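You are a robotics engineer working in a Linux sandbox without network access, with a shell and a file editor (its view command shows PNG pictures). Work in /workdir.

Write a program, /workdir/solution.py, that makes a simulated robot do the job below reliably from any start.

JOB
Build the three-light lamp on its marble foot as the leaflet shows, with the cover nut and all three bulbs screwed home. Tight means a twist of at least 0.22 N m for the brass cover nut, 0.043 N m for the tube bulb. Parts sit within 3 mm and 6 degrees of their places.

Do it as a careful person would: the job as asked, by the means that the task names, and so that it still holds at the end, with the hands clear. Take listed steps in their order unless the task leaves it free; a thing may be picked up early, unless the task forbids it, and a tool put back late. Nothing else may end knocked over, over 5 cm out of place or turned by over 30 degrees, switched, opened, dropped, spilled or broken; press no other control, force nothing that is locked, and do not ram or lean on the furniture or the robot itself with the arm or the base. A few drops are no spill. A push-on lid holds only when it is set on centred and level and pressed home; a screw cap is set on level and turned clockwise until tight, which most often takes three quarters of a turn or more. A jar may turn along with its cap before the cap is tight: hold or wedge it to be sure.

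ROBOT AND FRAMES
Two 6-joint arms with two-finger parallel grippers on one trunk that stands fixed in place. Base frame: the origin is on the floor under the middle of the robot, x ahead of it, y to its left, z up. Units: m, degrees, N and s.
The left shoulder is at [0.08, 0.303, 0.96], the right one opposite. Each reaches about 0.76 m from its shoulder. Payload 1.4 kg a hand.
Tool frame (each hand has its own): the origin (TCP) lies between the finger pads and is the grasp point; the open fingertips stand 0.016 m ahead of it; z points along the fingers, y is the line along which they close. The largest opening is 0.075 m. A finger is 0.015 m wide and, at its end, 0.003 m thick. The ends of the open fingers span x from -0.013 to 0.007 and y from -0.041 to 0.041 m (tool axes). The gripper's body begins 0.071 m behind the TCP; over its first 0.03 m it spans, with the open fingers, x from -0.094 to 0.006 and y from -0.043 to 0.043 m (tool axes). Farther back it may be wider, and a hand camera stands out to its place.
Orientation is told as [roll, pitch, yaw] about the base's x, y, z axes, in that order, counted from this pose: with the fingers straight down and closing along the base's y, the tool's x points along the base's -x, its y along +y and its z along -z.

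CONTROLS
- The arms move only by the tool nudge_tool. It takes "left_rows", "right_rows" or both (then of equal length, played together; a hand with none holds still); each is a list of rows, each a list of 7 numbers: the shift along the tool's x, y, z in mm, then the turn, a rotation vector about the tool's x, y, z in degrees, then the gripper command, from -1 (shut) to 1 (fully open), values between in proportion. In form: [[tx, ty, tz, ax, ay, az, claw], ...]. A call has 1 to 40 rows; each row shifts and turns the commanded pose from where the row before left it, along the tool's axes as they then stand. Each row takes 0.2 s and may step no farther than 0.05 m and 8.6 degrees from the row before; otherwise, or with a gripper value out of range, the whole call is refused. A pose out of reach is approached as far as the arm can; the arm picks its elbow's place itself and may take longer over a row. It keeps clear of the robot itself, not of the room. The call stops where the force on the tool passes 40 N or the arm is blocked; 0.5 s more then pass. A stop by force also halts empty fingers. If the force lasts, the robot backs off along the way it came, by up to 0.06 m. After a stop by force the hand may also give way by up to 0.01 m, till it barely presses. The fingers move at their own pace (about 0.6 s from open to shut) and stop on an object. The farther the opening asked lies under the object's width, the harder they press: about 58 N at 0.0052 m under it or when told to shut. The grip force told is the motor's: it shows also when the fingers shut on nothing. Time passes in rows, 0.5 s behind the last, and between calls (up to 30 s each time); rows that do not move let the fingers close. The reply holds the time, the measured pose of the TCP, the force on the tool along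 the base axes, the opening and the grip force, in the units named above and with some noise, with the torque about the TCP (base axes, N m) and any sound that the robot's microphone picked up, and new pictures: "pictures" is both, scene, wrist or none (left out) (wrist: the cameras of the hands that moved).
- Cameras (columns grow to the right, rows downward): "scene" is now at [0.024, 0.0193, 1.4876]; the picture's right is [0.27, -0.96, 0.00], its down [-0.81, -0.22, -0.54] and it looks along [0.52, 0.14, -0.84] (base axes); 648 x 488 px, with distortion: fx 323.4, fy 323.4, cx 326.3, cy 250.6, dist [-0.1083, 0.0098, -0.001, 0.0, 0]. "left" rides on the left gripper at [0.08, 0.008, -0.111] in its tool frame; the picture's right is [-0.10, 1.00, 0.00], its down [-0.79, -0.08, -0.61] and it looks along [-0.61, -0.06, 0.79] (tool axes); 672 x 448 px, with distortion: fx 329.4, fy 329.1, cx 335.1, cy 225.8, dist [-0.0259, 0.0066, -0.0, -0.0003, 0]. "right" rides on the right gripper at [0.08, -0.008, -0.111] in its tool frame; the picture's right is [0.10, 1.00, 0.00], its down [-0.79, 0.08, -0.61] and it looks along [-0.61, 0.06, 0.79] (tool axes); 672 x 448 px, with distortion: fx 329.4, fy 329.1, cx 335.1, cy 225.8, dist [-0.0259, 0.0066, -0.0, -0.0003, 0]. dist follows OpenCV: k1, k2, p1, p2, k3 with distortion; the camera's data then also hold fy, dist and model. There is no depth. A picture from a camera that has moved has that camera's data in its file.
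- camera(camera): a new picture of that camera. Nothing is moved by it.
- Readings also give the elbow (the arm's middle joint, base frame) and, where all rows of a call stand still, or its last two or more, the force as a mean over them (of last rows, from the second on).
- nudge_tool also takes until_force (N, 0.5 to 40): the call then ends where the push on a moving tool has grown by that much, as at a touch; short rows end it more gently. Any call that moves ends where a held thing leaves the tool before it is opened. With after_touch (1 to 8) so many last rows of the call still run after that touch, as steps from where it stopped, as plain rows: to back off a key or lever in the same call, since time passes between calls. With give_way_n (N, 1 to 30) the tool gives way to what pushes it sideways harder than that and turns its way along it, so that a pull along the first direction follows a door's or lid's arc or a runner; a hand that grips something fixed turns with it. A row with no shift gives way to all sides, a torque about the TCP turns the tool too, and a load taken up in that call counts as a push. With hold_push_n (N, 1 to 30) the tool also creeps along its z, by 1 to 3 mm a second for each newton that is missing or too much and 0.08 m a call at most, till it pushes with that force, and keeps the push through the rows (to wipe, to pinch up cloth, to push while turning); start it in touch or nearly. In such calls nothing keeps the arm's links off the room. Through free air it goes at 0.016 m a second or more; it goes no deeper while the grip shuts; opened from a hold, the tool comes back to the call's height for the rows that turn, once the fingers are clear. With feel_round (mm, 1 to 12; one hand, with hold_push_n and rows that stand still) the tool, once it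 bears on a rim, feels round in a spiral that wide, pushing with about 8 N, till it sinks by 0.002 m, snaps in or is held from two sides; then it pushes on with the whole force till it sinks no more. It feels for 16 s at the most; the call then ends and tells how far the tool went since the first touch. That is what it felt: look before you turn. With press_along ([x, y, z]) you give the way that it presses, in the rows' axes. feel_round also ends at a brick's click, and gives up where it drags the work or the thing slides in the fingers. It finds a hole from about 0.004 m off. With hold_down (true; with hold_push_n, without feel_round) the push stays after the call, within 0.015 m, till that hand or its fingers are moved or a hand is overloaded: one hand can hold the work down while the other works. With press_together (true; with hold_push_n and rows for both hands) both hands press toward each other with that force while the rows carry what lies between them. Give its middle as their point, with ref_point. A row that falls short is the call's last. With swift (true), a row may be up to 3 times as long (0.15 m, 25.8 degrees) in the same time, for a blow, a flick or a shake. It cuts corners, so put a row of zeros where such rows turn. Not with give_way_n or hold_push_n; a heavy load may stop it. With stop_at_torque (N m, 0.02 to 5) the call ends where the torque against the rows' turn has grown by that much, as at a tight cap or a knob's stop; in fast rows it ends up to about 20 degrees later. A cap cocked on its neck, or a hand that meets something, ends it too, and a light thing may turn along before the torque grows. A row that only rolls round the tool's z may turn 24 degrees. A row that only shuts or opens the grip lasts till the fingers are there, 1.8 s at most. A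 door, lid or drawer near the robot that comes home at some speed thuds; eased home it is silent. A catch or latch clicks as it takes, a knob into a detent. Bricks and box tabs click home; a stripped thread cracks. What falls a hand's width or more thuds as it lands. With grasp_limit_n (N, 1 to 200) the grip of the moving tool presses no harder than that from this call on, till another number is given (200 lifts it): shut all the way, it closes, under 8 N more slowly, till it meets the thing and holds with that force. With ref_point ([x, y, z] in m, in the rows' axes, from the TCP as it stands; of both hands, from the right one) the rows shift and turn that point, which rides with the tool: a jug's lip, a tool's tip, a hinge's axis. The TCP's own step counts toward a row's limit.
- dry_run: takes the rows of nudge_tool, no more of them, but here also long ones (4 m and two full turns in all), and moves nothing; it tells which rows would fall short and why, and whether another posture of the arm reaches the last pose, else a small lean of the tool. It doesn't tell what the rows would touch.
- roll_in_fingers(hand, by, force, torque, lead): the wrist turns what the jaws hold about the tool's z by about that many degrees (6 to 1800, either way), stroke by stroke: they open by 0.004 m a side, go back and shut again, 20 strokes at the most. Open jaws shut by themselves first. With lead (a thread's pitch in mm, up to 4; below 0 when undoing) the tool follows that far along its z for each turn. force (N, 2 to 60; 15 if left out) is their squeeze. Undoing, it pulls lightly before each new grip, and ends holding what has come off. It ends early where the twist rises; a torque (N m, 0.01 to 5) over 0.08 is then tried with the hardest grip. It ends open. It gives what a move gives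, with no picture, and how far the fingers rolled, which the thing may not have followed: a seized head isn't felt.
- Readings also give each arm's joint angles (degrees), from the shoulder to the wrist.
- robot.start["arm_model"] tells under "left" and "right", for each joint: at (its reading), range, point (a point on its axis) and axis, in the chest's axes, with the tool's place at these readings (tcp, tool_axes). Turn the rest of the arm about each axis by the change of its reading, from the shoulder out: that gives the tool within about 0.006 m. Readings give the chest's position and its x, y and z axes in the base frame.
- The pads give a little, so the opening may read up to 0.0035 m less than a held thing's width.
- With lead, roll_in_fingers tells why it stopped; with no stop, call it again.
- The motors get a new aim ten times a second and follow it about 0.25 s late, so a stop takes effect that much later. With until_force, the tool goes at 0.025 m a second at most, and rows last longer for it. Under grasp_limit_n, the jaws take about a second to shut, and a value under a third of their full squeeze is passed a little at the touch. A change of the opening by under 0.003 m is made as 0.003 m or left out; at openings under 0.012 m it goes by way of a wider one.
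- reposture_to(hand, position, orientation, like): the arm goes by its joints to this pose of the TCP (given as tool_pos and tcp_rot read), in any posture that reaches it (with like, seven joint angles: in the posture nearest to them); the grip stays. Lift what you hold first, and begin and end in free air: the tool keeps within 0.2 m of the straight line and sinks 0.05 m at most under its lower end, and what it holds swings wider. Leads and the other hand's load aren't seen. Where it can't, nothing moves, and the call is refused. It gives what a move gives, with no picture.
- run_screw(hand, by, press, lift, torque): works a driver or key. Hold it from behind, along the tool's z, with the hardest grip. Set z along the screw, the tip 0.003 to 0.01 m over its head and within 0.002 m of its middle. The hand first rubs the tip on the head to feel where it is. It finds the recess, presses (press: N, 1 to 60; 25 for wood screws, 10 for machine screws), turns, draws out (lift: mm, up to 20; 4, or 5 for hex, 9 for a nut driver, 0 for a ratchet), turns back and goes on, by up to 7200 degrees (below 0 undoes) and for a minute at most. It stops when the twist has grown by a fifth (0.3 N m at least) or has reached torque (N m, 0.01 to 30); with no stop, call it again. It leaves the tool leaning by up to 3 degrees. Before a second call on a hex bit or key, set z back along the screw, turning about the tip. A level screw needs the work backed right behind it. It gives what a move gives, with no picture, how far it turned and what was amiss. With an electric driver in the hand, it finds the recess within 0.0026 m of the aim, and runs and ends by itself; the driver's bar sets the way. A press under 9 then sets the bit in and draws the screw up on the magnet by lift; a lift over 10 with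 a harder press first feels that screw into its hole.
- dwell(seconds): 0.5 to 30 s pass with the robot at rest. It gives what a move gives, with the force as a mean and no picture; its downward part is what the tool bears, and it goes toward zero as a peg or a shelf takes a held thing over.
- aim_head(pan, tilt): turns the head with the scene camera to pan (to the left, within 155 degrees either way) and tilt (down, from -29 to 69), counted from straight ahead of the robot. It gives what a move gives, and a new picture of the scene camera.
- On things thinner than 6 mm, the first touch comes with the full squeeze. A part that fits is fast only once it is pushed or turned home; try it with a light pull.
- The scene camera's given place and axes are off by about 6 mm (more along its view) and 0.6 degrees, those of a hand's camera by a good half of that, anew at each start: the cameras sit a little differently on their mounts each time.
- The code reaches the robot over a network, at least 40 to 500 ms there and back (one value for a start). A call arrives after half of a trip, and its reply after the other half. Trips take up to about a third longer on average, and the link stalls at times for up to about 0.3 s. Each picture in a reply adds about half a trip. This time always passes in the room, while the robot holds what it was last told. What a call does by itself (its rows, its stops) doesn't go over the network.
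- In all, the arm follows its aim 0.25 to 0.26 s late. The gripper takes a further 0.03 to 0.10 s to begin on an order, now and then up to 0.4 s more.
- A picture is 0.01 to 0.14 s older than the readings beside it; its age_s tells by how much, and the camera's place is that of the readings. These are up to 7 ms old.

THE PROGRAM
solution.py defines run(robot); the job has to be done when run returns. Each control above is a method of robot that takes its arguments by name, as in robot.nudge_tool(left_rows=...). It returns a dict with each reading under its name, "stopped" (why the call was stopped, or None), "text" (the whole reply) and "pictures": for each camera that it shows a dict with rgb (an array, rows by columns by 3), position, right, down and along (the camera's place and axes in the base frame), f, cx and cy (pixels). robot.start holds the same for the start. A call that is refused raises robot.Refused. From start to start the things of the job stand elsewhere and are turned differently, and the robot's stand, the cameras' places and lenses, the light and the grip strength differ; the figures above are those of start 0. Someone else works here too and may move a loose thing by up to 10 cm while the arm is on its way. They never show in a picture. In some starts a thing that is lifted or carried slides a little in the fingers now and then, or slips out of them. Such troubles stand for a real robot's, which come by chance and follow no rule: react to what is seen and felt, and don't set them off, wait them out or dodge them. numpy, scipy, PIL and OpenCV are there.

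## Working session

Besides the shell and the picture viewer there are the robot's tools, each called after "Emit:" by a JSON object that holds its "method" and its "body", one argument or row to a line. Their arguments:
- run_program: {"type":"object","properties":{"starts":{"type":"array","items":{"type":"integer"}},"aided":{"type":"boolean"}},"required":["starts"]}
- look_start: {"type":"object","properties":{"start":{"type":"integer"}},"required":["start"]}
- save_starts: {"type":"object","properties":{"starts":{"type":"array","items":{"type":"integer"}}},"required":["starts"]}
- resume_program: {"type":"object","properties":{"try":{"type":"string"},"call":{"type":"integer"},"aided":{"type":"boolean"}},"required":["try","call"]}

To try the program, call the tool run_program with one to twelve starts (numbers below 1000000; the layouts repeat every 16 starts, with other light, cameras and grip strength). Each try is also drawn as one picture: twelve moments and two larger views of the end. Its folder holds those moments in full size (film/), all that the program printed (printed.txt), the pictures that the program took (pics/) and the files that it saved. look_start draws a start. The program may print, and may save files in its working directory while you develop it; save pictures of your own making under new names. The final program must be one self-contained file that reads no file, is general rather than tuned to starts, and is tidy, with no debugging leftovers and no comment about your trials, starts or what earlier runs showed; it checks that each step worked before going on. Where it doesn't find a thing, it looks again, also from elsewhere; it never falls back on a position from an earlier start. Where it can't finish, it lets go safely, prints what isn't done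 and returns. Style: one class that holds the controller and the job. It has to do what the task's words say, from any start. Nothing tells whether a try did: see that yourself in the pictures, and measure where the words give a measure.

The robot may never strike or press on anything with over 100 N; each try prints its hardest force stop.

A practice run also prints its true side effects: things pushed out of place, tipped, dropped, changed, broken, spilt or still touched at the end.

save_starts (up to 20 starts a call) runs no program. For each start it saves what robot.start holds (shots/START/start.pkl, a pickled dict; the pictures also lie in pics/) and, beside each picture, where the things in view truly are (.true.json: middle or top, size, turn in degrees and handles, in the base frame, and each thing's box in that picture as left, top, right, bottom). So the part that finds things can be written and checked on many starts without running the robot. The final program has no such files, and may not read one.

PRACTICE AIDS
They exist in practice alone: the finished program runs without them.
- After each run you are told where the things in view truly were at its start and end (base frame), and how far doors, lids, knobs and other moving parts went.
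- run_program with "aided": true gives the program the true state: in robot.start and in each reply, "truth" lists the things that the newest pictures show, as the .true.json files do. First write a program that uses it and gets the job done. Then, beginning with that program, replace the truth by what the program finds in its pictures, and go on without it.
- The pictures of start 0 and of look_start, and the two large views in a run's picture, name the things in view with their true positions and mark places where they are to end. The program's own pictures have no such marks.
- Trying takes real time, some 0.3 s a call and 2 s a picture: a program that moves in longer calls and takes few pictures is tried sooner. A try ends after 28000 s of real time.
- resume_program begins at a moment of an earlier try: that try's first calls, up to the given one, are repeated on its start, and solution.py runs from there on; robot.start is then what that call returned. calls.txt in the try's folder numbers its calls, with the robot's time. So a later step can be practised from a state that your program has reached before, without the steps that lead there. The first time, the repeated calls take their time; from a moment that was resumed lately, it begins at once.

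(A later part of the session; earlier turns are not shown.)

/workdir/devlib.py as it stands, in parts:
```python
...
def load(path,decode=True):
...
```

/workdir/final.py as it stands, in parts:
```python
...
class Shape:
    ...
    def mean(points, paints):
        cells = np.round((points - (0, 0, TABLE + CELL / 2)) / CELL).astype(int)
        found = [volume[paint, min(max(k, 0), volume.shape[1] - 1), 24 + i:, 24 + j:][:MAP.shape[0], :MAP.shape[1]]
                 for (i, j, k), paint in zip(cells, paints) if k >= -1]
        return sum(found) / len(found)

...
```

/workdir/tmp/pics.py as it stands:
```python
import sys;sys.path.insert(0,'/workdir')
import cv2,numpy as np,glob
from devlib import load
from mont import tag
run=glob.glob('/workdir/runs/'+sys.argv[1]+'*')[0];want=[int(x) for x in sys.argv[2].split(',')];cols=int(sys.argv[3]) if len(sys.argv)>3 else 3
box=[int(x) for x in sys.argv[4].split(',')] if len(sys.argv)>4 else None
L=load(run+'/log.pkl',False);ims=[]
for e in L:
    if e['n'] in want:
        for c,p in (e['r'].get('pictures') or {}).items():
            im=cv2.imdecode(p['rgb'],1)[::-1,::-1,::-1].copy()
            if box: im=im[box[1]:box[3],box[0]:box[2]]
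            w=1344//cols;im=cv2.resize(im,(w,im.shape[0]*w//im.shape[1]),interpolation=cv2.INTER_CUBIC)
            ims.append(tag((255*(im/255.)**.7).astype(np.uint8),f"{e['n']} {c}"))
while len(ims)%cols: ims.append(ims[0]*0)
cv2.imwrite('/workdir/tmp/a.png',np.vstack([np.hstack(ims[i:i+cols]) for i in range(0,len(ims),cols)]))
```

View /workdir/tmp/b.png

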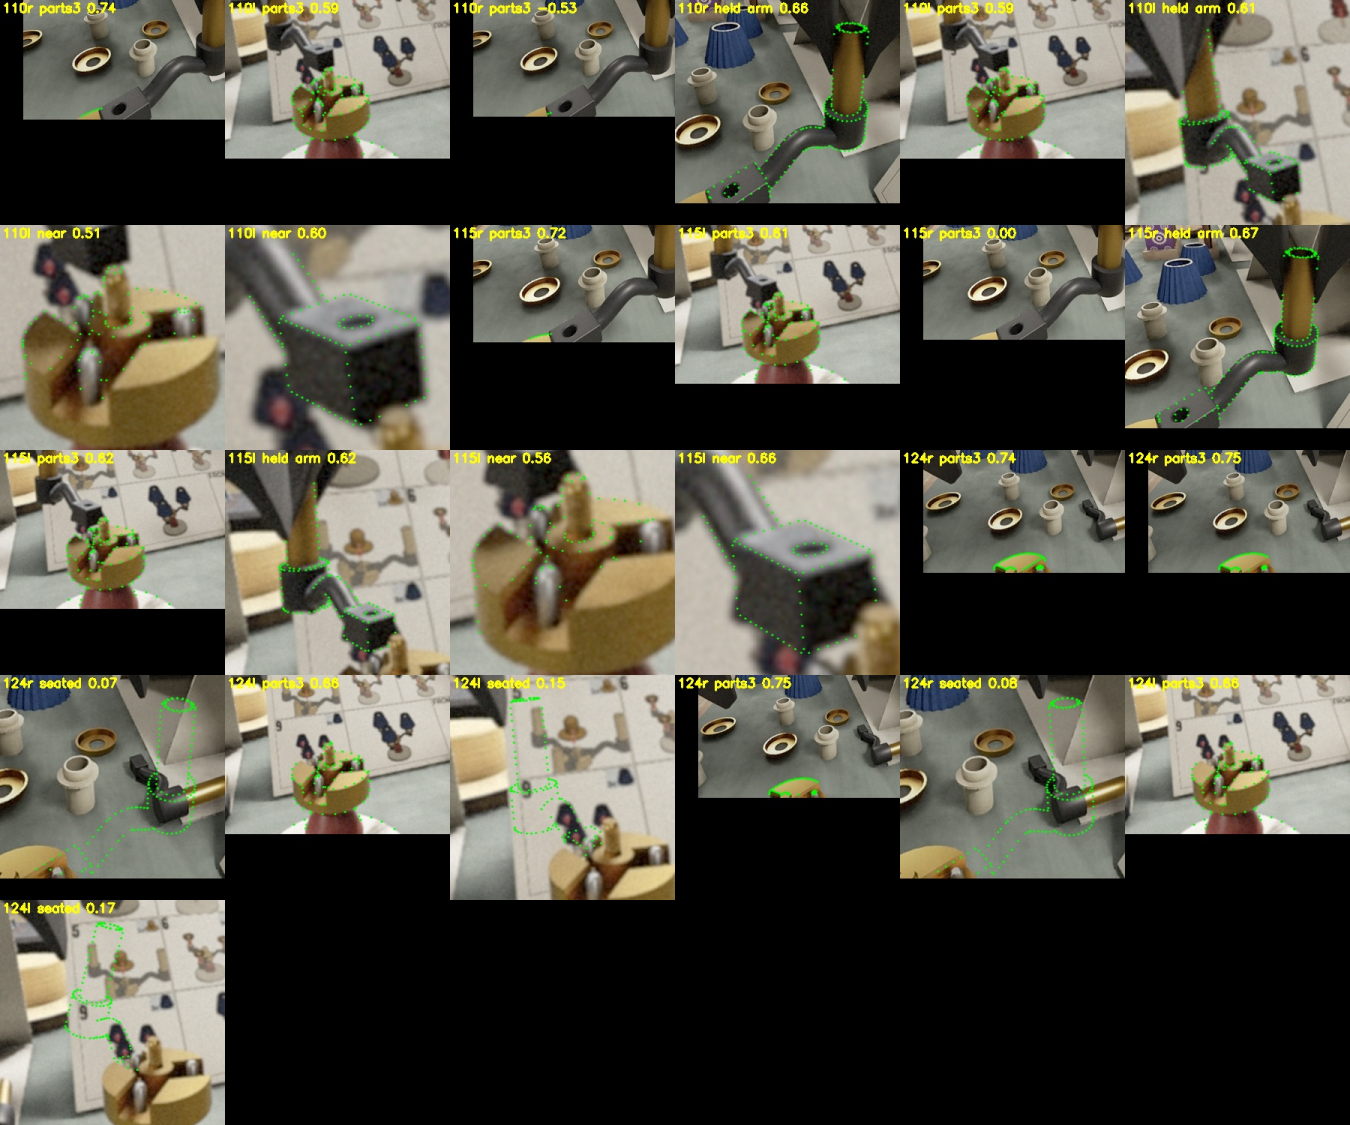

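```bash
cd /workdir && for s in 0 2 3 4 5 6 8; do echo "#### $s"; ./lg 029_start$s | awk '/===== mount arm/{p=1} /===== (arm|nut|end)/{p=0} p' | grep -v "^[0-9]* lamp" | cut -c1-110 | head -48; done
```

```text
#### 0
149 ===== mount arm 0 clock 383.6 real 427 cpu 37
154 sight right [-0.5  0.6 -0.9] [-0.4 -0.4 -0.2] [0.7 0.6 0.9]
154 sight left [-2.8  0.9 -1.2] [-1.4 -0.7 -0.2] [1.5 0.3 0.6]
154 miss [ 0.5  0.1 25.8]
158 entered [-0.3  0.1 -7.3] [0.1, -0.3, -1.1]
159 lowered [-0.2  0.2  0.6] [0.7, 0.4, 1.9]
162 seated [-0.2  1.5 -4.3] 3.0 0.72 897
162 seated [ 0.8 -0.5 -3.5] 3.0 0.57 443
170 ===== mount arm 1 clock 434.9 real 474 cpu 39
175 sight left [ 3.9 -1.3  0.9] [-2.3 -1.4  2. ] [1.2 1.1 0.5]
175 miss [-3.6 -2.3 25.1]
180 sight left [-0.  -0.9  0.4] [-1.   0.1  0.5] [1.1 1.  0.6]
180 miss [-1.5  2.  19.2]
182 entered [ 0.5 -2.5 -5.6] [0.2, 1.3, 0.2]
183 lowered [ 3.  -3.9  3.9] [-0.9, -0.4, 1.3]
186 seated [ 1.6 -3.   1.8] 3.0 0.65 657
186 seated [-0.  -6.7  1. ] 2.94 0.51 894
186 SETBACK the arm isn't down on its seat
196 ===== mount arm 1 clock 490.3 real 530 cpu 42
197 SETBACK no free way for the left hand
197 ===== mount arm 1 clock 491.5 real 534 cpu 45
199   !! ["left hand out of reach, approached as far as the arm can: row 17 (row 17: the arm would meet the ro
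199 SETBACK the left hand was stopped on its way
200 leg arm table right 4.68
204 set down [0.9 1.3 0.3] [ 0.1 -0.3  0. ] [-0.9, -0.4, 3.3]
206 rests arm [ 0.7 -0.4 -1.7]
#### 2
127 ===== mount arm 2 clock 419.7 real 426 cpu 51
133 sight left [-0.1  6.   3.4] [-0.6  1.2 -4.7] [0.3 2.  0.5]
133 miss [ 1.1  8.6 31.6]
138 sight left [-0.7  1.3 -0.1] [0.8 0.3 0.5] [0.3 1.8 0.5]
138 miss [-0.2  1.  18.5]
140 entered [ 0.4  1.  -0.3] [-0.6, -0.2, 3.7]
141 spiral [ 0.9  1.6 -0.6] [0.0, 0.0, 2.6]
147 sight left [-1.1  1.3  2.4] [-0.4  1.6 -1.1] [0.3 1.9 0.5]
147 miss [-2.4  1.4 26.4]
151 entered [-0.2 -0.6 -2.2] [0.1, -0.1, 1.5]
152 spiral [ 0.8  0.1 -2.8] [0.4, 0.7, 0.6]
158 sight left [-1.1 -0.1  1.2] [0.4 0.8 1.1] [0.3 1.8 0.5]
158 miss [-1.2 -0.5 23.9]
162 entered [-0.9 -1.2 -2.9] [0.9, -0.2, 1.4]
163 spiral [-0.2 -1.9 -3.5] [-0.6, -1.1, 1.4]
169 sight left [-0.1 -1.3  2.1] [-0.   0.8  1.2] [0.2 1.7 0.5]
169 miss [ 0.2 -2.1 24.6]
173 entered [ 0.5  1.9 -0.5] [0.5, -0.9, 2.0]
174 spiral [ 1.1  1.1 -0.7] [-1.2, -0.4, 3.1]
178 SETBACK the arm doesn't go on
178 ===== mount arm 2 clock 542.2 real 601 cpu 54
183 sight left [-2.2  0.2  2.4] [-0.3  1.7 -0.8] [0.3 2.1 0.4]
183 miss [-2.4 -0.5 26.7]
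187 entered [1.8 1.6 0.8] [0.6, 0.1, 5.0]
188 spiral [1.9 1.6 0.7] [0.7, 0.3, 3.7]
194 sight left [-0.5  2.1  1. ] [ 0.   0.8 -2. ] [0.3 1.9 0.4]
194 miss [ 0.7  3.1 24.5]
196 entered [1.2 1.1 1.2] [-0.2, 0.1, 3.3]
197 spiral [ 2.6 -0.2 -2.6] [0.6, 1.3, 2.5]
204 sight left [-0.5  0.7  0.6] [ 0.4  0.6 -0.2] [0.2 1.9 0.4]
204 miss [-1.1 -1.1 24.1]
208 entered [2.2 2.6 0.3] [2.0, 1.4, 3.8]
209 spiral [ 0.5 -0.2 -3.6] [0.6, 1.6, 3.5]
215 sight left [-1.   0.7  1.9] [-0.1  1.3 -0.3] [0.3 1.9 0.4]
215 miss [-0.4 -0.4 25.1]
219 entered [ 1.5  0.6 -2.1] [0.6, 0.0, 3.4]
220 spiral [ 0.6  1.2 -2.1] [-1.5, -1.4, 1.7]
224 SETBACK the arm doesn't go on
224 ===== mount arm 2 clock 648.5 real 756 cpu 56
230 sight left [-0.5 -3.8 -1. ] [ 0.3 -0.3  2.4] [0.2 1.8 0.3]
230 miss [ 1.5 -4.2 24.3]
234 sight left [ 0.3 -1.4  0.2] [-0.6  0.1 -0.2] [0.2 1.7 0.4]
234 miss [ 0.6 -1.  19.3]
236 entered [2.4 1.1 0.3] [-0.3, 0.2, 6.0]
237 spiral [1.6 1.7 0.4] [0.6, 0.8, 3.0]
244 sight left [-0.3  2.2  0.4] [ 0.3  0.2 -1. ] [0.2 1.7 0.3]
244 miss [-1.4  1.4 23.6]
248 entered [-0.2 -0.8  0.2] [0.5, 0.2, 4.5]
#### 3
97 ===== mount arm 0 clock 297.6 real 327 cpu 37
97 SETBACK the arm can't be brought to its seat as it is held
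108 ===== mount arm 0 clock 329.4 real 358 cpu 39
114 sight left [-1.2 -2.5  1.6] [-0.9  0.  -0.2] [0.8 1.2 0.5]
114 miss [-3.2  0.5 28.1]
118 entered [ 0.3  0.2 -7.2] [0.5, 0.2, -0.3]
119 lowered [1.9 0.3 0.1] [1.3, 2.9, 2.4]
122 seated [ 2.3  1.9 -2.3] 3.0 0.78 667
122 seated [-1.4 -2.1 -3. ] 3.0 0.64 669
129 ===== mount arm 2 clock 383.9 real 416 cpu 41
134 sight right [-0.4 -0.2  0.9] [ 0.1  0.  -0.3] [0.4 1.  0.8]
134 sight left [-2.9 -0.5  1.6] [-1.4  0.3 -1.6] [1.7 0.3 0.9]
134 miss [ 3.8 -1.7 23.2]
137 sight right [-0.1  0.3 -0.1] [ 0.9 -0.5  0.7] [0.4 1.  0.8]
137 sight left [-4.6 -0.4  1.8] [-1.3  1.  -0.7] [1.6 0.3 0.9]
137 miss [ 0.8 -0.2 18.8]
139 entered [ 0.5 -0.4 -8.2] [0.7, 0.3, -0.3]
140 lowered [ 0.2 -0.  -0.3] [0.4, -0.7, 1.9]
143 seated [-0.4  0.9 -2.5] 3.0 0.79 796
143 seated [ 1.9  1.2 -3.4] 3.0 0.63 620
151 ===== mount arm 1 clock 438.1 real 468 cpu 44
156 sight right [-0.4  0.2  1.3] [-0.4 -0.3  0.2] [0.6 0.8 0.9]
156 sight left [-1.1  5.5  2. ] [ 3.8 -0.6  1.7] [0.5 2.8 0.4]
156 miss [ 0.4  0.4 25.7]
159 entered [ 0.2  0.3 -5.7] [0.1, 0.6, -0.1]
160 lowered [-0.2  0.6  1.8] [-0.7, 0.0, 3.8]
163 seated [-0.4 -0.3 -3.9] 3.0 0.71 858
163 seated [ 0.2  2.3 -2.8] 3.01 0.7 638
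#### 4
84 ===== mount arm 0 clock 247.6 real 294 cpu 36
89 sight left [-2.1 -2.6  0.1] [-2.1  0.2 -0.8] [0.6 1.5 0.3]
89 miss [ 0.   3.2 28.7]
93 entered [ 3.1  0.6 -4.1] [-0.7, 1.1, 1.4]
94 lowered [8.6 2.3 3.1] [2.1, 1.3, 1.8]
96   !! ['heard: thud']
97 seated [ 0.2 -4.4 -2.1] 3.0 0.07 659
97 seated [ 1.6 -0.2 -0.8] 3.0 0.11 700
97 seated [-0.1 -2.2 -2.7] 5.62 0.08 659
97 seated [-0.4 -0.2 -0.7] 5.68 0.1 708
97 SETBACK the arm isn't on its seat
110 ===== mount arm 0 clock 307.6 real 356 cpu 42
115 sight left [ 0.4  0.8 -0.2] [-1.9 -0.4  0.6] [0.3 0.9 0.9]
115 sight right [ 0.4  0.6 -0.8] [ 0.1 -0.7  1.6] [1.4 0.2 0.7]
115 miss [-1.4 -1.5 23.6]
119 entered [ -0.3   0.  -10. ] [1.4, -0.6, -0.7]
120 lowered [ 0.2 -0.1  0.8] [-0.4, -0.6, 0.2]
123 seated [-0.1  0.1 -3. ] 3.0 0.77 880
123 seated [ 1.2 -0.2 -3.6] 3.0 0.62 529
130 ===== mount arm 2 clock 348.2 real 397 cpu 44
135 sight right [-0.3 -0.3  0.2] [-0.1  0.6 -1.2] [1.2 0.3 1.4]
135 sight left [-3.6  1.8  3.4] [-0.   0.2  0.8] [0.6 1.5 0.5]
135 miss [ 1.2  2.  24.4]
137 entered [-1.6  4.5 -2.2] [0.2, -0.7, 2.3]
138 spiral [ 1.1  1.7 -8.2] [-0.5, 0.3, -0.7]
139 lowered [ 0.6  2.  -1.4] [-1.0, -1.2, 3.0]
142 seated [-0.   1.9 -3.5] 2.99 0.8 941
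142 seated [-0.4  2.  -2.1] 2.99 0.57 515
#### 5
100 ===== mount arm 0 clock 328.0 real 354 cpu 39
106 sight left [-0.2  0.2 -0.4] [ 0.3 -0.2  0.2] [0.5 0.8 0.9]
106 sight right [-0.9 -0.7 -1.3] [ 1.  -0.8  0.4] [1.4 0.2 0.7]
106 miss [-0.7 -1.2 23.5]
110 entered [-0.1  0.1 -5.7] [0.3, -0.5, -0.6]
111 lowered [-0.4 -0.   0.7] [-0.5, 0.9, 1.8]
114 seated [-0.   0.4 -3.3] 3.0 0.78 867
114 seated [-0.2  1.  -2.6] 3.0 0.62 561
122 ===== mount arm 1 clock 384.0 real 410 cpu 42
127 sight left [-0.9  0.3  1. ] [-0.2 -0.8  0.4] [0.8 0.7 0.9]
127 sight right [ 0.6  4.9 -1.4] [0.6 1.1 2.2] [1.  1.9 0.5]
127 miss [-0.1 -0.  26.2]
130 entered [-0.7 -0.7 -6.8] [0.6, -0.7, -0.4]
131 lowered [-0.2 -0.8  0.1] [-1.6, 0.3, 3.7]
134 seated [-1.7 -0.2 -5.1] 3.0 0.77 706
134 seated [-1.2 -0.8 -2.4] 3.0 0.7 522
142 ===== mount arm 2 clock 433.0 real 460 cpu 44
147 sight right [ 0.1  0.4 -0.4] [-0.  -0.2  0. ] [0.9 0.3 0.9]
147 sight left [ 0.9  1.8 -0.6] [-0.8  1.5 -0.9] [0.3 1.5 0.8]
147 miss [-0.4  0.5 27.5]
150 entered [-0.1  0.3 -6.8] [0.2, -0.2, 0.0]
151 lowered [-0.3  0.1  0.7] [-0.7, -1.2, 4.1]
154 seated [-0.1  0.9 -3.7] 3.0 0.77 897
154 seated [ 1.   0.2 -3.1] 3.0 0.63 534
#### 6
89 ===== mount arm 0 clock 248.4 real 309 cpu 37
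94 sight left [-4.1 -1.7  1.3] [-1.7 -0.3 -2.3] [1.8 1.  0.8]
94 miss [-1.   1.9 27.5]
96 entered [ 0.5 -0.9 -0.8] [1.8, 0.8, 1.5]
97 spiral [ 0.7 -0.8 -2.3] [0.6, 1.0, 0.9]
104 sight left [-1.2 -1.4  3. ] [-2.2  0.1 -1.2] [1.4 0.9 0.7]
104 miss [-3.   2.3 25. ]
108 entered [ 2.  -0.  -2.1] [1.1, 1.8, 1.1]
109 spiral [ 0.9 -0.2 -3.2] [1.5, 2.2, 2.3]
115 sight left [ 0.7 -3.3  3.2] [-2.9  0.8  0.4] [1.4 0.9 0.7]
115 miss [-2.8 -2.4 24.6]
119 entered [-0.2 -0.1 -7.5] [0.7, 0.0, -0.9]
120 lowered [ 0.1  0.4 -0.5] [-2.3, -1.6, 0.0]
123 seated [ 1.7  0.6 -3.3] 3.0 0.85 670
123 seated [-0.5 -3.8 -3.7] 3.01 0.61 660
131 ===== mount arm 2 clock 331.1 real 418 cpu 40
136 sight right [ 0.1  1.1 -0.2] [-0.6 -0.5  0.3] [0.3 1.  0.8]
136 miss [ 2.3  1.5 27.1]
139 entered [ 0.8  1.3 -5.2] [0.4, -1.8, -0.2]
140 lowered [ 0.7  2.5 -1.4] [-1.4, -0.3, -1.0]
141   !! ['heard: thud']
143 seated [-1.8 -7.5 -4.1] 3.02 0.08 856
143 seated [-0.4  1.2 -1.8] 3.0 0.09 558
143 seated [-1.1 -3.2 12.4] 12.1 0.06 737
143 seated [ 0.2 -2.4  1. ] 4.52 0.16 541
143 SETBACK the arm isn't on its seat
157 ===== mount arm 2 clock 393.7 real 480 cpu 48
163 sight left [-2.4 -0.9  2. ] [0.7 0.5 1. ] [1.  1.3 0.8]
163 miss [-1.2 -1.2 28.6]
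165 entered [-0.5  0.2 -6. ] [0.5, 0.1, -0.6]
166 lowered [-0.5  0.5  1.1] [0.5, 0.4, 1.6]
169 seated [ 0.8  0.2 -4.3] 3.0 0.75 851
169 seated [-0.1 -1.3 -3. ] 3.01 0.55 516
177 ===== mount arm 1 clock 433.7 real 519 cpu 49
182 sight left [-0.   0.1 -2.7] [0.2 0.4 0.3] [1.1 0.5 1.1]
182 sight right [-3.6 -2.2  3.3] [ 0.4 -0.2 -0.8] [0.3 2.5 0.4]
182 miss [ 2.7 -4.4 28.1]
187 sight left [2.9 1.4 1. ] [ 0.6 -2.1  1.3] [1.  0.4 1.1]
187 sight right [ 0.4 -1.4  0.8] [ 1.2 -0.2 -0.6] [0.3 2.  0.4]
187 miss [-0.3 -1.2 18.4]
189 entered [ 0.  -0.8 -6.2] [0.1, 0.4, -0.7]
190 lowered [-0.3 -1.1  0.3] [-0.1, 1.7, 2.3]
193 seated [ 0.1 -2.5 -3.5] 3.01 0.64 746
193 seated [-0.4 -4.2 -3. ] 3.03 0.68 657
#### 8
92 ===== mount arm 0 clock 250.2 real 296 cpu 38
98 sight left [-2.   2.7 -1.2] [ 1.3 -1.5 -1.9] [1.6 2.4 0.4]
98 miss [ 1.2  1.9 25.6]
100 entered [-0.8  0.7 -7.8] [0.6, 0.7, -0.3]
101 lowered [-0.1  1.7 -0.3] [-1.6, -1.4, -0.4]
104 seated [ 0.   0.6 -3.8] 3.0 0.79 645
104 seated [-0.5 -2.4 -3.1] 3.01 0.73 604
112 ===== mount arm 2 clock 291.3 real 342 cpu 40
118 sight right [-1.3  0.1  2. ] [-0.   0.4 -1. ] [0.7 0.2 1. ]
118 sight left [-1.3  0.9  1.6] [ 0.1  0.9 -0.2] [0.5 1.6 0.4]
118 miss [-3.1 -0.4 24.7]
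121 entered [ 0.1 -0.5 -7.1] [-0.8, 0.8, 0.1]
122 lowered [-0.4 -0.6  0.7] [1.8, 1.0, 3.1]
125 seated [ 0.3 -0.1 -3.3] 3.0 0.78 932
125 seated [ 0.6  0.3 -3.5] 3.0 0.65 417
133 ===== mount arm 1 clock 334.0 real 386 cpu 42
138 sight right [0.7 0.8 0.3] [ 0.1 -0.5 -0. ] [0.9 0.3 0.9]
138 sight left [-1.4 -3.2 -0.4] [ 0.1  0.4 -1.6] [0.6 1.7 0.4]
138 miss [ 1.4  0.1 23.9]
142 entered [-0.   1.2 -9.2] [0.5, 0.4, -0.4]
143 lowered [0.7 0.5 1.9] [0.7, 2.3, 3.4]
146 seated [-0.5 -0.2 -4.1] 3.0 0.73 884
146 seated [-0.7  2.9 -3. ] 3.01 0.74 667
```

```bash
cd /workdir && ./lg 029_start2 127 146 all | cut -c1-120; python tmp/pics.py 029_start2 137,138,142,143 2; python - <<'E'
import glob,re,numpy as np
seqs=[]
for f in glob.glob('/workdir/runs/029_*/dev.txt'):
    cur=[];last=None
    for l in open(f):
        m=re.match(r'(\d+) settle (\w+) \[(.*?)\] \[(.*?)\]',l)
        if m:
            n=int(m[1]);v=np.array(m[3].split(),float)
            if last is not None and n==last+1: cur.append(v)
            else:
                cur=[v];seqs.append(cur)
            last=n
for k in range(3):
    a=np.array([s[k] for s in seqs if len(s)>k]);print(k,len(a),a.mean(0).round(2),a.std(0).round(2),np.percentile(np.hypot(a[:,0],a[:,1]),[50,90,99]).round(1))
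a=np.array([np.r_[s[0],s[1]] for s in seqs if len(s)>1]);print([np.polyfit(a[:,i],a[:,i+3],1).round(2) for i in range(3)])
a=np.array([np.r_[s[1],s[2]] for s in seqs if len(s)>2]);print([np.polyfit(a[:,i],a[:,i+3],1).round(2) for i in range(3)])
E
```

```text
127   fit held arm r 0.74 851 [-0.1 -0.3 -0.2 -0.5 -0.3  0.2 -0.1]
127 hold moved arm [-1.   0.5 -0.2] [-0.6 -0.9  0.4]
127 ===== mount arm 2 clock 419.7 real 426 cpu 51
128 view left 0.66 [-91.   15.9  23.7]
130 settle right [-1.9  0.8  2.4] [-0.2 -0.2 -0.1]
131 settle right [1.4 0.4 1.8] [-0.  -0.1  0.3]
133   fit parts3 r 0.0 0 [0. 0. 0. 0.]
133   fit parts3 l 0.6 900 [-0.4 -0.9 -0.   0.2]
133 lamp [-1.2 -2.7 -0.1] 0.3 0.6 2
133   fit parts3 r 0.0 0 [0. 0. 0. 0. 0. 0.]
133   fit held arm r 0.78 820 [ 0.8  0.5 -0.8 -0.1 -0.2  0.1 -0. ]
133   fit parts3 l 0.61 904 [-0.3 -0.1 -0.   0.   0.5 -0. ]
133   fit held arm l 0.66 628 [-0.5  0.5 -0.7  0.8  0.4  0.3 -1.3]
133   fit near l 0.61 412 [-0.   0.1  0.1  0.  -0.1  0.1]
133   fit near l 0.56 259 [-0.4  0.2 -0.1 -0.2  0.1 -0. ]
133 sight left [-0.1  6.   3.4] [-0.6  1.2 -4.7] [0.3 2.  0.5]
133 hold moved arm [ 0.5 -0.4 -2.4] [2.5 1.  4. ]
133 miss [ 1.1  8.6 31.6]
134 settle right [ 0.8 -1.2  1.7] [ 0.1 -0.1  0.1]
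135 settle right [ 0.5  2.  -0.3] [-0.  -0.1  0.2]
136 settle right [ 0.7 -0.7 -0.1] [ 0.1  0.  -0. ]
138   fit parts3 r 0.0 0 [0. 0. 0. 0.]
138   fit parts3 l 0.64 887 [-0.  -0.1 -0.2  0.1]
138 lamp [-0.  -0.4 -0.3] 0.16 0.64 2
138   fit parts3 r 0.0 0 [0. 0. 0. 0. 0. 0.]
138   fit held arm r 0.77 860 [ 1.2 -0.6  0.3 -0.7 -0.6 -0.2  1.2]
138   fit parts3 l 0.64 888 [-0.3 -0.1 -0.   0.   0.6  0.1]
138   fit held arm l 0.69 640 [ 0.2  1.2  0.4 -0.7  0.2  0.2  0.1]
138   fit near l 0.59 472 [-0.   0.2  0.1 -0.  -0.  -0. ]
138   fit near l 0.67 253 [-0.4  0.1 -0.  -0.1  0.4  0.2]
138 sight left [-0.7  1.3 -0.1] [0.8 0.3 0.5] [0.3 1.8 0.5]
138 hold moved arm [1.  1.9 0.3] [-0.9  0.3 -0.2]
138 miss [-0.2  1.  18.5]
139 settle right [-0.4  0.4 -0.3] [-0.2 -0.1 -0.1]
140 entered [ 0.4  1.  -0.3] [-0.6, -0.2, 3.7]
141 spiral [ 0.9  1.6 -0.6] [0.0, 0.0, 2.6]
145 settle right [-1.4  0.5  1.9] [-0.  -0.2 -0. ]
0 358 [0.31 0.09 0.32] [1.68 1.66 2.63] [ 1.2  2.6 10.6]
1 204 [0.02 0.11 0.02] [0.74 0.68 1.15] [0.8 1.5 2.3]
2 64 [-0.13 -0.18 -0.46] [0.72 0.92 1.54] [0.9 2.  2.6]
[array([0.02, 0.01]), array([0.04, 0.1 ]), array([-0.06,  0.04])]
[array([-0.41, -0.05]), array([-0.4 , -0.06]), array([-0.55, -0.35])]
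```

View /workdir/tmp/a.png

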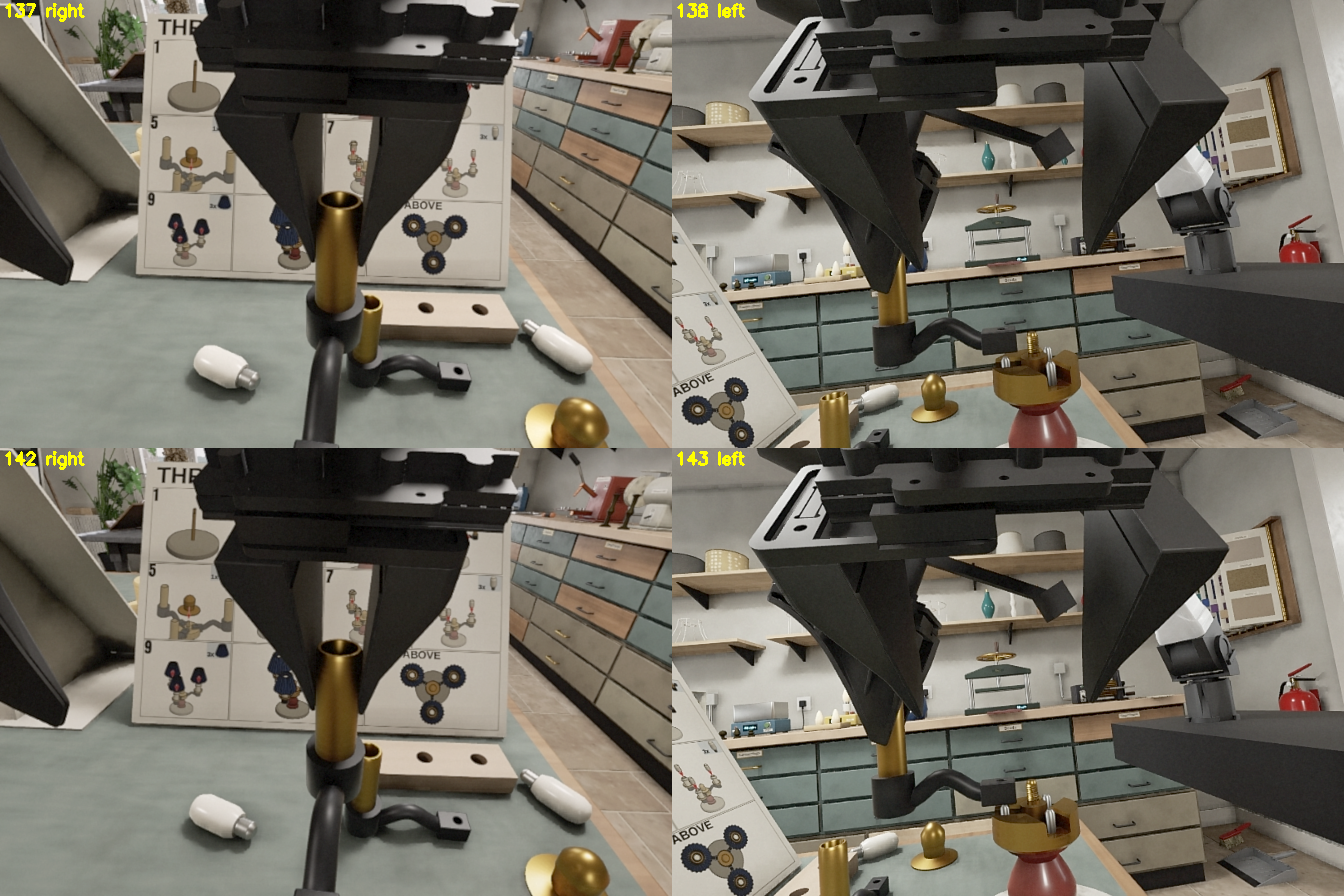

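```bash
cd /workdir && ./lg 029_start0 0 149 | cut -c1-130 | grep -v " rests \| lamp "; ./lg 029_start0 183 207 | cut -c1-200
```

```text
11 found [] {}
11 site [ 0.3 -0. ] 10 3.77 26.94
11 ===== foot 3 clock 46.7 real 112 cpu 24
11 leg nut table left 5.16
17 gripped nut left 15.0 [-0.6 -0.8 -0. ] -0.7 27.6
22 set down [ 0.8  1.  -1. ] [ 0.2 -0.1  0.1] [-0.3, 0.3, 3.4]
24 ===== foot 3 clock 100.2 real 151 cpu 25
24 leg bulb table left 11.42
30 gripped bulb left -75.0 [ 0.3 -0.9 -0.8] -1.0 14.9
35 set down [ 0.9 -0.7 -0.6] [-0.1 -0.   0.1] [-0.4, -0.7, 3.6]
37 ===== foot 3 clock 131.8 real 176 cpu 26
37 leg foot table left 0.01
43 gripped foot left 22.0 [-0.8 -0.6 -0.8] 0.3 57.9
48 set down [ 2.3 -1.9  1. ] [-0.  -0.5 -0.5] [-0.4, 1.0, 3.1]
50 ===== column 3 clock 162.1 real 207 cpu 28
50 leg column direct right 0.01
56 gripped column right 22.0 [-0.5 -0.3  0.1] -0.2 26.9
57 ===== mount column 3 clock 179.1 real 220 cpu 29
62 sight right [-1.3  0.9 -0.6] [-0.5 -0.4 -0.1] [0.8 1.5 1. ]
62 sight left [ 1.  -1.2 -1.4] [-0.3 -0.7 -0.1] [1.9 1.4 0.8]
62 miss [ -1.9  -1.  104.7]
66 entered [ 1.3 -0.2 -7.1] [-1.6, -1.0, -1.2]
67 lowered [ 0.5 -0.1 -1.4] [-1.5, -0.6, 0.0]
70 seated [ 0.4 -0.  -0.7] 0.0 0.81 737
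70 seated [-1.3  1.1 -0.5] 0.0 0.72 289
70 ===== hub 3 clock 206.4 real 248 cpu 30
70 leg hub direct left 0.01
77 gripped hub left 22.0 [-0.  -0.1 -1.5] -0.5 32.2
78 ===== mount hub 3 clock 226.2 real 263 cpu 31
83 sight left [-2.7 -0.5 -2. ] [-0.  -1.1 -0. ] [0.8 0.6 0.8]
83 sight right [0.6 2.3 0.6] [-0.4 -1.8 -0.2] [1.  1.2 0.5]
83 miss [ 2.4  2.9 50.8]
87 entered [ 0.4 -0.8  3.3] [0.6, -1.4, -2.5]
88 spiral [-0.9 -1.2  7.5] [-1.1, 0.4, -2.3]
95 sight left [-2.6 -1.  -0.7] [ 0.1  0.2 -0. ] [0.8 0.6 0.8]
95 sight right [-0.7  2.9  1. ] [-0.2 -0.4  1. ] [1.  1.1 0.5]
95 miss [-1.  -0.  44.1]
97 entered [-0.4  0.4  4.8] [-0.7, 0.2, -2.3]
98 spiral [ 0.  -0.1  5.9] [-0.1, -0.5, -2.0]
105 sight left [-3.1 -3.2 -4.5] [ 0.   0.2 -0.4] [0.8 0.6 0.8]
105 sight right [-1.8  0.8 -3.2] [-0.3 -0.3  0.7] [0.9 1.1 0.5]
105 miss [-0.2  0.4 42.8]
109 entered [-0.2 -0.3  3.6] [0.7, 0.0, -1.8]
110 spiral [-0.5 -1.   7.3] [-0.5, -0.7, -1.2]
117 sight left [-3.  -1.3 -0.2] [-0.   0.3 -0.2] [0.8 0.6 0.8]
117 sight right [-1.2  2.9  1.4] [ 0.1 -0.2  0.9] [1.  1.1 0.5]
117 miss [-0.3  0.3 46.3]
121 entered [-0.3  0.1  4.5] [-0.5, 0.1, -2.5]
122 spiral [-0.2 -1.3  7.2] [0.1, -0.1, -2.2]
127 SETBACK the hub doesn't go on
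127 ===== hub 3 clock 328.9 real 373 cpu 34
127 leg hub direct left 0.01
127 ===== mount hub 3 clock 328.9 real 373 cpu 34
133 sight left [ 2.3  1.4 -2.8] [-0.8  0.3 -0.2] [0.9 0.5 0.8]
133 sight right [ 0.3  1.8 -0.1] [-1.8  1.  -0.1] [0.4 1.5 0.7]
133 miss [ 0.6  2.7 45.6]
136 entered [-0.3 -0.4 -7.1] [-0.2, 0.1, -1.9]
137 lowered [ 0.1 -0.6 14.9] [-3.1, 1.6, 10.0]
138 spiral [-0.  -0.4 -7.1] [-0.3, 0.9, -1.7]
142 seated [ 1.1 -0.8 -0.9] 0.0 0.7 1034
142 seated [ 0.9  1.9 -0.2] 0.0 0.58 673
142 ===== arm 0 clock 362.8 real 412 cpu 35
142 leg arm direct right 0.02
148 gripped arm right 22.0 [-0.4  0.8  0.6] -0.8 40.5
149 ===== mount arm 0 clock 383.6 real 427 cpu 37
183 lowered [ 3.  -3.9  3.9] [-0.9, -0.4, 1.3]
186 lamp [ 0.   0.1 -0.7] -0.53 0.72 2
186 seated [ 1.6 -3.   1.8] 3.0 0.65 657
186 seated [-0.  -6.7  1. ] 2.94 0.51 894
186 SETBACK the arm isn't down on its seat
189 ===== arm 1 clock 473.1 real 517 cpu 41
189 leg arm direct right 0.96
191 rests arm [-1.1 -0.3  0.9]
193 rests arm [ 1.1 -0.4 -0.6]
195 gripped arm right 22.0 [-0.8 -1.2 -2.3] -0.6 39.0
196 ===== mount arm 1 clock 490.3 real 530 cpu 42
197 SETBACK no free way for the left hand
197 ===== arm 1 clock 491.5 real 534 cpu 45
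197 leg arm direct right 0.01
197 ===== mount arm 1 clock 491.5 real 534 cpu 45
199   !! ["left hand out of reach, approached as far as the arm can: row 17 (row 17: the arm would meet the robot's body; short by 0.018 m and 3.0 degrees)"]
199 SETBACK the left hand was stopped on its way
200 leg arm table right 4.68
204 set down [0.9 1.3 0.3] [ 0.1 -0.3  0. ] [-0.9, -0.4, 3.3]
206 rests arm [ 0.7 -0.4 -1.7]
207 ===== end clock 527.5 real 569 cpu 47
```

```bash
cd /workdir && cat > tmp/raw.py <<'E'
import sys,numpy as np;sys.path.insert(0,'/workdir')
from devlib import load
L=load('/workdir/runs/'+sys.argv[1]+'/log.pkl',False)
for e in L:
    if int(sys.argv[2])<=e['n']<=int(sys.argv[3]):
        r=e['r'];kw=e['kw']
        for h in('left','right'):
            if h+'_rows' in kw:
                a=np.array(kw[h+'_rows']);print(e['n'],h,len(a),a[:,:6].sum(0).round(1).tolist(),round(a[-1,6],2),{k:v for k,v in kw.items() if 'rows' not in k and k!='pictures'},r[h+'_tool_pos'],r[h+'_force'],r[h+'_joint angles'],r[h+'_gripper_width'],r['stopped'] or '',r.get('heard',''))
E
python tmp/raw.py 029_start0 78 98; ./lg 029_start0 78 98 all | grep "settle\|view"; python tmp/pics.py 029_start0 82,83,89,90 2
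```

```text
78 left 7 [-27.3, 0.9, -59.0, -0.0, -0.0, 0.0] -1.0 {} [0.349, 0.0886, 0.8185] [-0.9, -1.4, -3.2] [32.3, 22.0, 0.0, 116.7, 27.7, 69.8, -53.3] 0.0575  
79 left 15 [-144.3, 13.1, -24.5, 21.1, -1.4, 47.2] -1.0 {} [0.3352, -0.0243, 0.9116] [-0.3, 0.8, -1.8] [46.4, 32.8, 0.0, 77.0, 68.3, 67.0, -93.5] 0.0575  
80 right 22 [-260.7, -10.8, 183.5, -46.8, -27.8, -99.1] 1.0 {} [0.4469, -0.0873, 0.9257] [-0.5, 0.3, -0.8] [16.0, 36.0, 0.0, 75.2, 67.7, 40.6, -91.3] 0.075  
81 left 11 [5.9, -0.6, 13.9, 0.0, -0.0, 0.0] -1.0 {} [0.3342, -0.0244, 0.8955] [0.2, 0.1, -2.3] [46.6, 33.6, 0.0, 79.4, 65.5, 67.3, -93.5] 0.0575  
84 left 10 [1.9, 2.3, 8.7, 0.9, -1.0, -0.3] -1.0 {} [0.336, -0.0281, 0.8873] [0.3, 0.4, -3.6] [46.5, 35.6, 0.0, 78.1, 65.7, 66.6, -93.7] 0.0575  
85 left 9 [-0.8, -2.3, 2.9, 0.3, -1.3, -0.2] -1.0 {} [0.3321, -0.0274, 0.886] [0.1, -0.1, -1.9] [46.2, 35.7, 0.0, 78.4, 66.1, 65.2, -94.2] 0.0575  
86 left 9 [1.0, 0.8, 0.7, -0.2, 0.2, -0.1] -1.0 {} [0.3337, -0.0283, 0.8844] [0.6, 0.2, -2.2] [46.2, 35.5, 0.0, 79.1, 64.8, 65.2, -93.7] 0.0575  
87 left 7 [5.4, -0.4, 11.8, 0.0, -0.0, -0.0] -1.0 {} [0.3337, -0.0282, 0.8844] [0.6, -1.4, -2.5] [46.2, 35.5, 0.0, 79.1, 64.8, 65.2, -93.7] 0.0575  
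88 left 28 [0.2, -0.8, 0.3, 0.5, 0.1, 0.2] -1.0 {} [0.3325, -0.0288, 0.8886] [-1.1, 0.4, -2.3] [46.4, 35.4, 0.0, 78.2, 66.1, 65.2, -94.0] 0.0575  
91 left 4 [-8.2, 0.5, -18.2, -0.0, 0.0, 0.0] -1.0 {} [0.3318, -0.0274, 0.9026] [-1.1, -0.6, -2.9] [46.3, 35.4, 0.0, 75.0, 70.0, 65.2, -94.0] 0.0575  
92 left 9 [0.8, -0.0, 2.0, -0.0, -0.0, 0.0] -1.0 {} [0.3328, -0.027, 0.9042] [-0.4, 0.9, -3.0] [46.2, 35.3, 0.0, 74.8, 70.3, 65.4, -94.3] 0.0575  
93 left 11 [6.3, 0.3, 13.9, -0.4, 0.0, -0.1] -1.0 {} [0.332, -0.0277, 0.8887] [0.2, 0.8, -2.6] [46.4, 35.3, 0.0, 78.3, 66.2, 65.6, -93.8] 0.0575  
96 left 9 [1.6, -0.2, 3.8, 0.1, -0.0, 0.2] -1.0 {} [0.3328, -0.0271, 0.8858] [0.3, 0.5, -2.8] [46.0, 35.8, 0.0, 78.2, 66.3, 64.8, -95.0] 0.0575  
97 left 7 [5.3, -0.3, 11.9, 0.0, -0.0, -0.0] -1.0 {} [0.3328, -0.0271, 0.8858] [-0.7, 0.2, -2.3] [46.0, 35.8, 0.0, 78.2, 66.3, 64.8, -95.0] 0.0575  
98 left 28 [0.4, -0.0, 0.9, -0.0, 0.0, 0.0] -1.0 {} [0.3333, -0.0275, 0.8869] [-0.1, -0.5, -2.0] [45.9, 35.9, 0.0, 77.9, 66.5, 64.8, -95.1] 0.0575  
79 view right 1.65 [127.8  16.6  26.2]
81 settle left [1.4 0.  2. ] [ 0.6 -0.8 -0. ]
84 settle left [ 2.9 -0.5  2.3] [ 0.6 -1.2 -0. ]
85 settle left [-1.1  0.2  1. ] [-0.   0.3 -0.2]
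86 settle left [ 0.5 -0.7 -0.7] [-0.4 -0.2  0.4]
92 settle left [-0.4  0.4 15.2] [ 0.2  0.2 -0.3]
93 settle left [-1.1 -0.1 -0.3] [ 0.1 -0.2 -0. ]
96 settle left [-0.3  0.4  0.8] [-0.3  0.5 -0.4]
```

View /workdir/tmp/a.png

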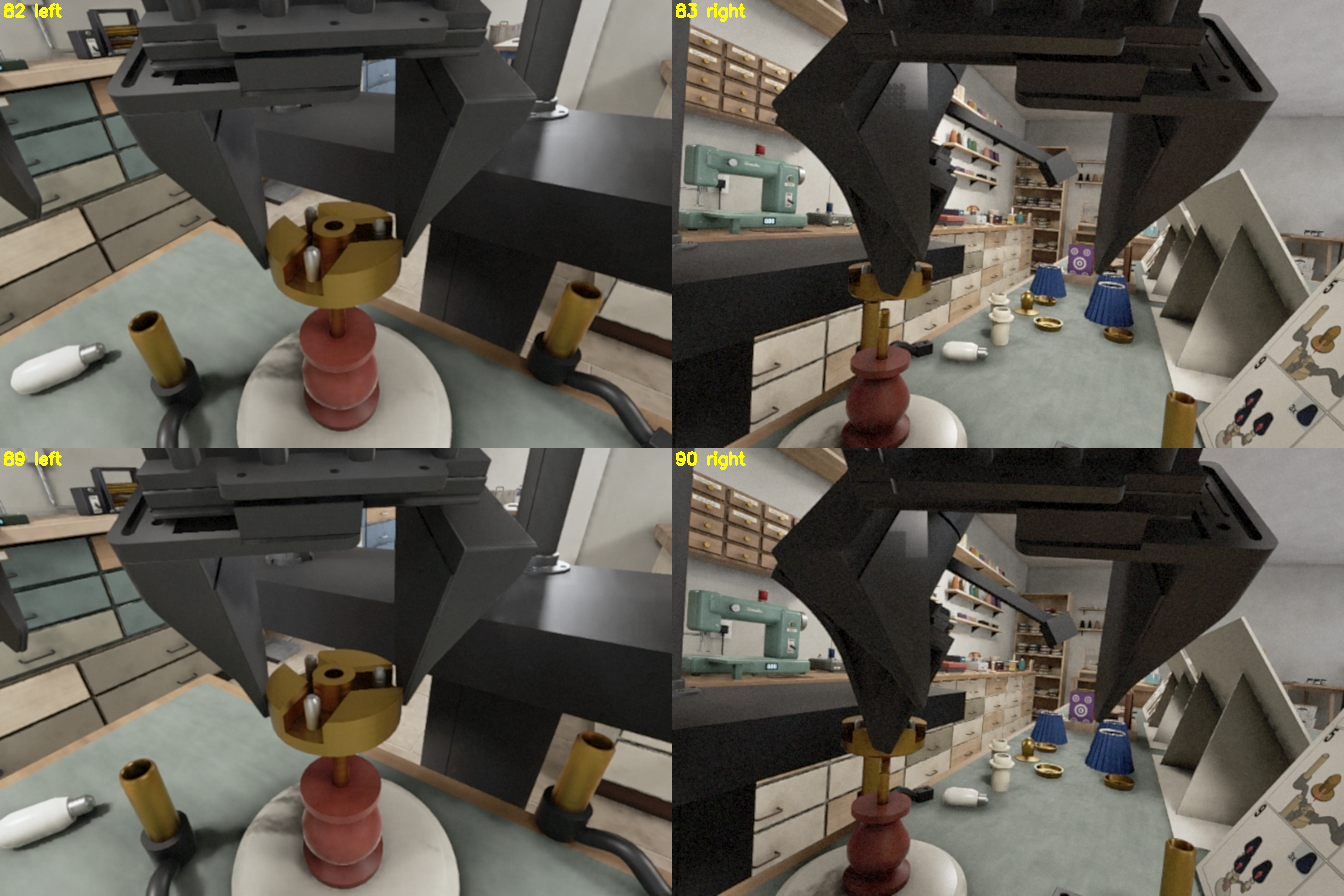

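```bash
cd /workdir && python tmp/raw.py 029_start0 128 138; cat > solution.py <<'E'
import numpy as np
def run(robot):
    for d in (5,13,25,45):
        r=robot.dry_run(left_rows=[[d*.415,0,d*.91,0,0,0,-1]])
        print(d,r['text'][:400])
    r=robot.nudge_tool(right_rows=[[0,0,-30,0,0,0,1]]*3)
    for d in (13,45):
        r=robot.dry_run(left_rows=[[d*.415,0,d*.91,0,0,0,-1]])
        print(d,r['text'][:400])
E
```

```text
128 left 24 [-8.3, -47.4, -17.2, -43.2, -2.7, -111.5] -1.0 {} [0.3258, -0.0223, 0.9079] [0.2, 0.2, -1.5] [51.0, 22.0, 0.0, 95.0, 41.4, 98.5, 29.0] 0.0575  
129 right 9 [0.6, 152.8, -34.6, 24.4, 0.0, 21.0] 1.0 {} [0.3133, -0.1181, 0.9405] [0.0, 0.0, 0.2] [21.1, -14.8, 0.0, 136.3, 21.2, 52.4, -41.7] 0.075  
130 left 11 [5.7, 1.4, 13.6, 0.0, 0.0, -0.0] -1.0 {} [0.3248, -0.0231, 0.8908] [0.3, -1.1, -1.9] [51.2, 23.2, 0.0, 97.3, 38.1, 98.6, 29.0] 0.0575  
131 left 9 [-3.1, 0.3, 0.4, -0.1, -0.7, -0.4] -1.0 {} [0.3266, -0.024, 0.8909] [-0.1, -0.3, -2.3] [51.2, 23.2, 0.0, 97.4, 37.6, 99.1, 29.5] 0.0575  
134 left 9 [2.3, -1.9, 5.2, -1.3, -0.1, 0.3] -1.0 {} [0.3261, -0.0266, 0.8863] [-0.5, 0.0, -2.5] [52.1, 24.5, 0.0, 96.4, 38.1, 100.6, 29.9] 0.0575  
135 left 9 [-0.2, 0.2, 0.6, 0.2, -0.3, -0.1] -1.0 {} [0.3259, -0.0276, 0.8858] [-0.1, 0.1, -2.6] [52.1, 24.4, 0.0, 96.9, 37.4, 100.5, 30.1] 0.0575  
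136 left 7 [5.2, 0.3, 11.9, 0.0, 0.0, -0.0] -1.0 {} [0.326, -0.0277, 0.8745] [-0.2, 0.1, -1.9] [52.1, 25.2, 0.0, 98.4, 35.1, 100.5, 30.1] 0.0575  
137 left 7 [12.9, 0.8, 29.7, 0.0, 0.0, -0.0] -1.0 {} [0.3263, -0.028, 0.8601] [-3.1, 1.6, 10.0] [52.2, 26.4, 0.0, 100.2, 32.1, 100.7, 30.1] 0.0575  
138 left 28 [-4.0, -0.2, -9.1, -0.0, -0.0, 0.0] -1.0 {} [0.3261, -0.0278, 0.853] [-0.3, 0.9, -1.7] [52.1, 26.8, 0.0, 101.4, 30.3, 100.7, 30.2] 0.0575  
```

Emit:
{"method": "resume_program", "body": {
  "try": "029_start0",
  "call": 86
}}

```text
start 0: the program ran to its end; ended at 249 s after 7 calls; force stops 0; side effects: cl hub is still touched; picture: runs/030_start0/film.png
truly, at the start (base frame, m): marble lamp foot middle [0.459, 0.216, 0.799], turned 2.0 degrees; turned red column middle [0.319, -0.221, 0.769], turned 145.0 degrees; brass arm hub middle [0.356, 0.088, 0.751], turned 32.0 degrees; black lamp arm middle [0.411, -0.098, 0.78], turned -129.0 degrees; brass drip cup middle [0.338, 0.5, 0.745], turned -7.0 degrees; cream candle sleeve middle [0.291, 0.326, 0.765], turned -117.0 degrees; indigo candle shade middle [0.32, 0.6, 0.775], turned -90.0 degrees; black lamp arm middle [0.506, 0.033, 0.78], turned -4.0 degrees; brass drip cup middle [0.379, 0.349, 0.745], turned 33.0 degrees; cream candle sleeve middle [0.317, 0.73, 0.765], turned -89.0 degrees; indigo candle shade middle [0.472, 0.597, 0.775], turned -110.0 degrees; black lamp arm middle [0.239, 0.117, 0.78], turned -114.0 degrees; brass drip cup middle [0.497, 0.362, 0.745], turned -64.0 degrees; cream candle sleeve middle [0.328, 0.245, 0.765], turned 114.0 degrees; indigo candle shade middle [0.476, 0.466, 0.775], turned -92.0 degrees; brass cover nut middle [0.304, -0.052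, 0.761], turned 99.0 degrees
truly, at the end (base frame, m): marble lamp foot middle [0.333, -0.023, 0.799], turned 10.0 degrees; turned red column middle [0.333, -0.023, 0.793], turned 155.0 degrees; brass arm hub middle [0.335, -0.024, 0.871], turned -19.0 degrees; black lamp arm middle [0.411, -0.098, 0.78], turned -129.0 degrees; brass drip cup middle [0.338, 0.5, 0.745], turned -7.0 degrees; cream candle sleeve middle [0.291, 0.326, 0.765], turned -117.0 degrees; indigo candle shade middle [0.32, 0.6, 0.775], turned -90.0 degrees; black lamp arm middle [0.506, 0.033, 0.78], turned -4.0 degrees; brass drip cup middle [0.379, 0.349, 0.745], turned 33.0 degrees; cream candle sleeve middle [0.317, 0.73, 0.765], turned -89.0 degrees; indigo candle shade middle [0.472, 0.597, 0.775], turned -110.0 degrees; black lamp arm middle [0.239, 0.117, 0.78], turned -114.0 degrees; brass drip cup middle [0.497, 0.362, 0.745], turned -64.0 degrees; cream candle sleeve middle [0.328, 0.245, 0.765], turned 114.0 degrees; indigo candle shade middle [0.476, 0.466, 0.775], turned -92.0 degrees; brass cover nut middle [0.319, 0.418, 0.761], turned 88.0 degrees
5 left hand would fall short: row 1 (row 1: the arm would meet the other arm; short by 0.005 m and 0.0 degrees; no clear posture reaches the last pose from here; it does with the tool turned by [-1.0, -14.0, 5.0] degrees about the base axes)
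13 left hand would fall short: row 1 (row 1: the arm would meet the other arm; short by 0.013 m and 0.0 degrees; no clear posture reaches the last pose from here; it does with the tool turned by [-1.0, -14.0, 5.0] degrees about the base axes)
25 left hand would fall short: row 1 (row 1: the arm would meet the other arm; short by 0.025 m and 0.0 degrees; no clear posture reaches the last pose from here; it does with the tool turned by [-1.0, -14.0, 5.0] degrees about the base axes)
45 left hand would fall short: row 1 (row 1: the arm would meet the other arm; short by 0.045 m and 0.0 degrees; no clear posture reaches the last pose from here; it does with the tool turned by [-1.0, -14.0, 5.0] degrees about the base axes)
13 every row is in reach
45 every row is in reach
```

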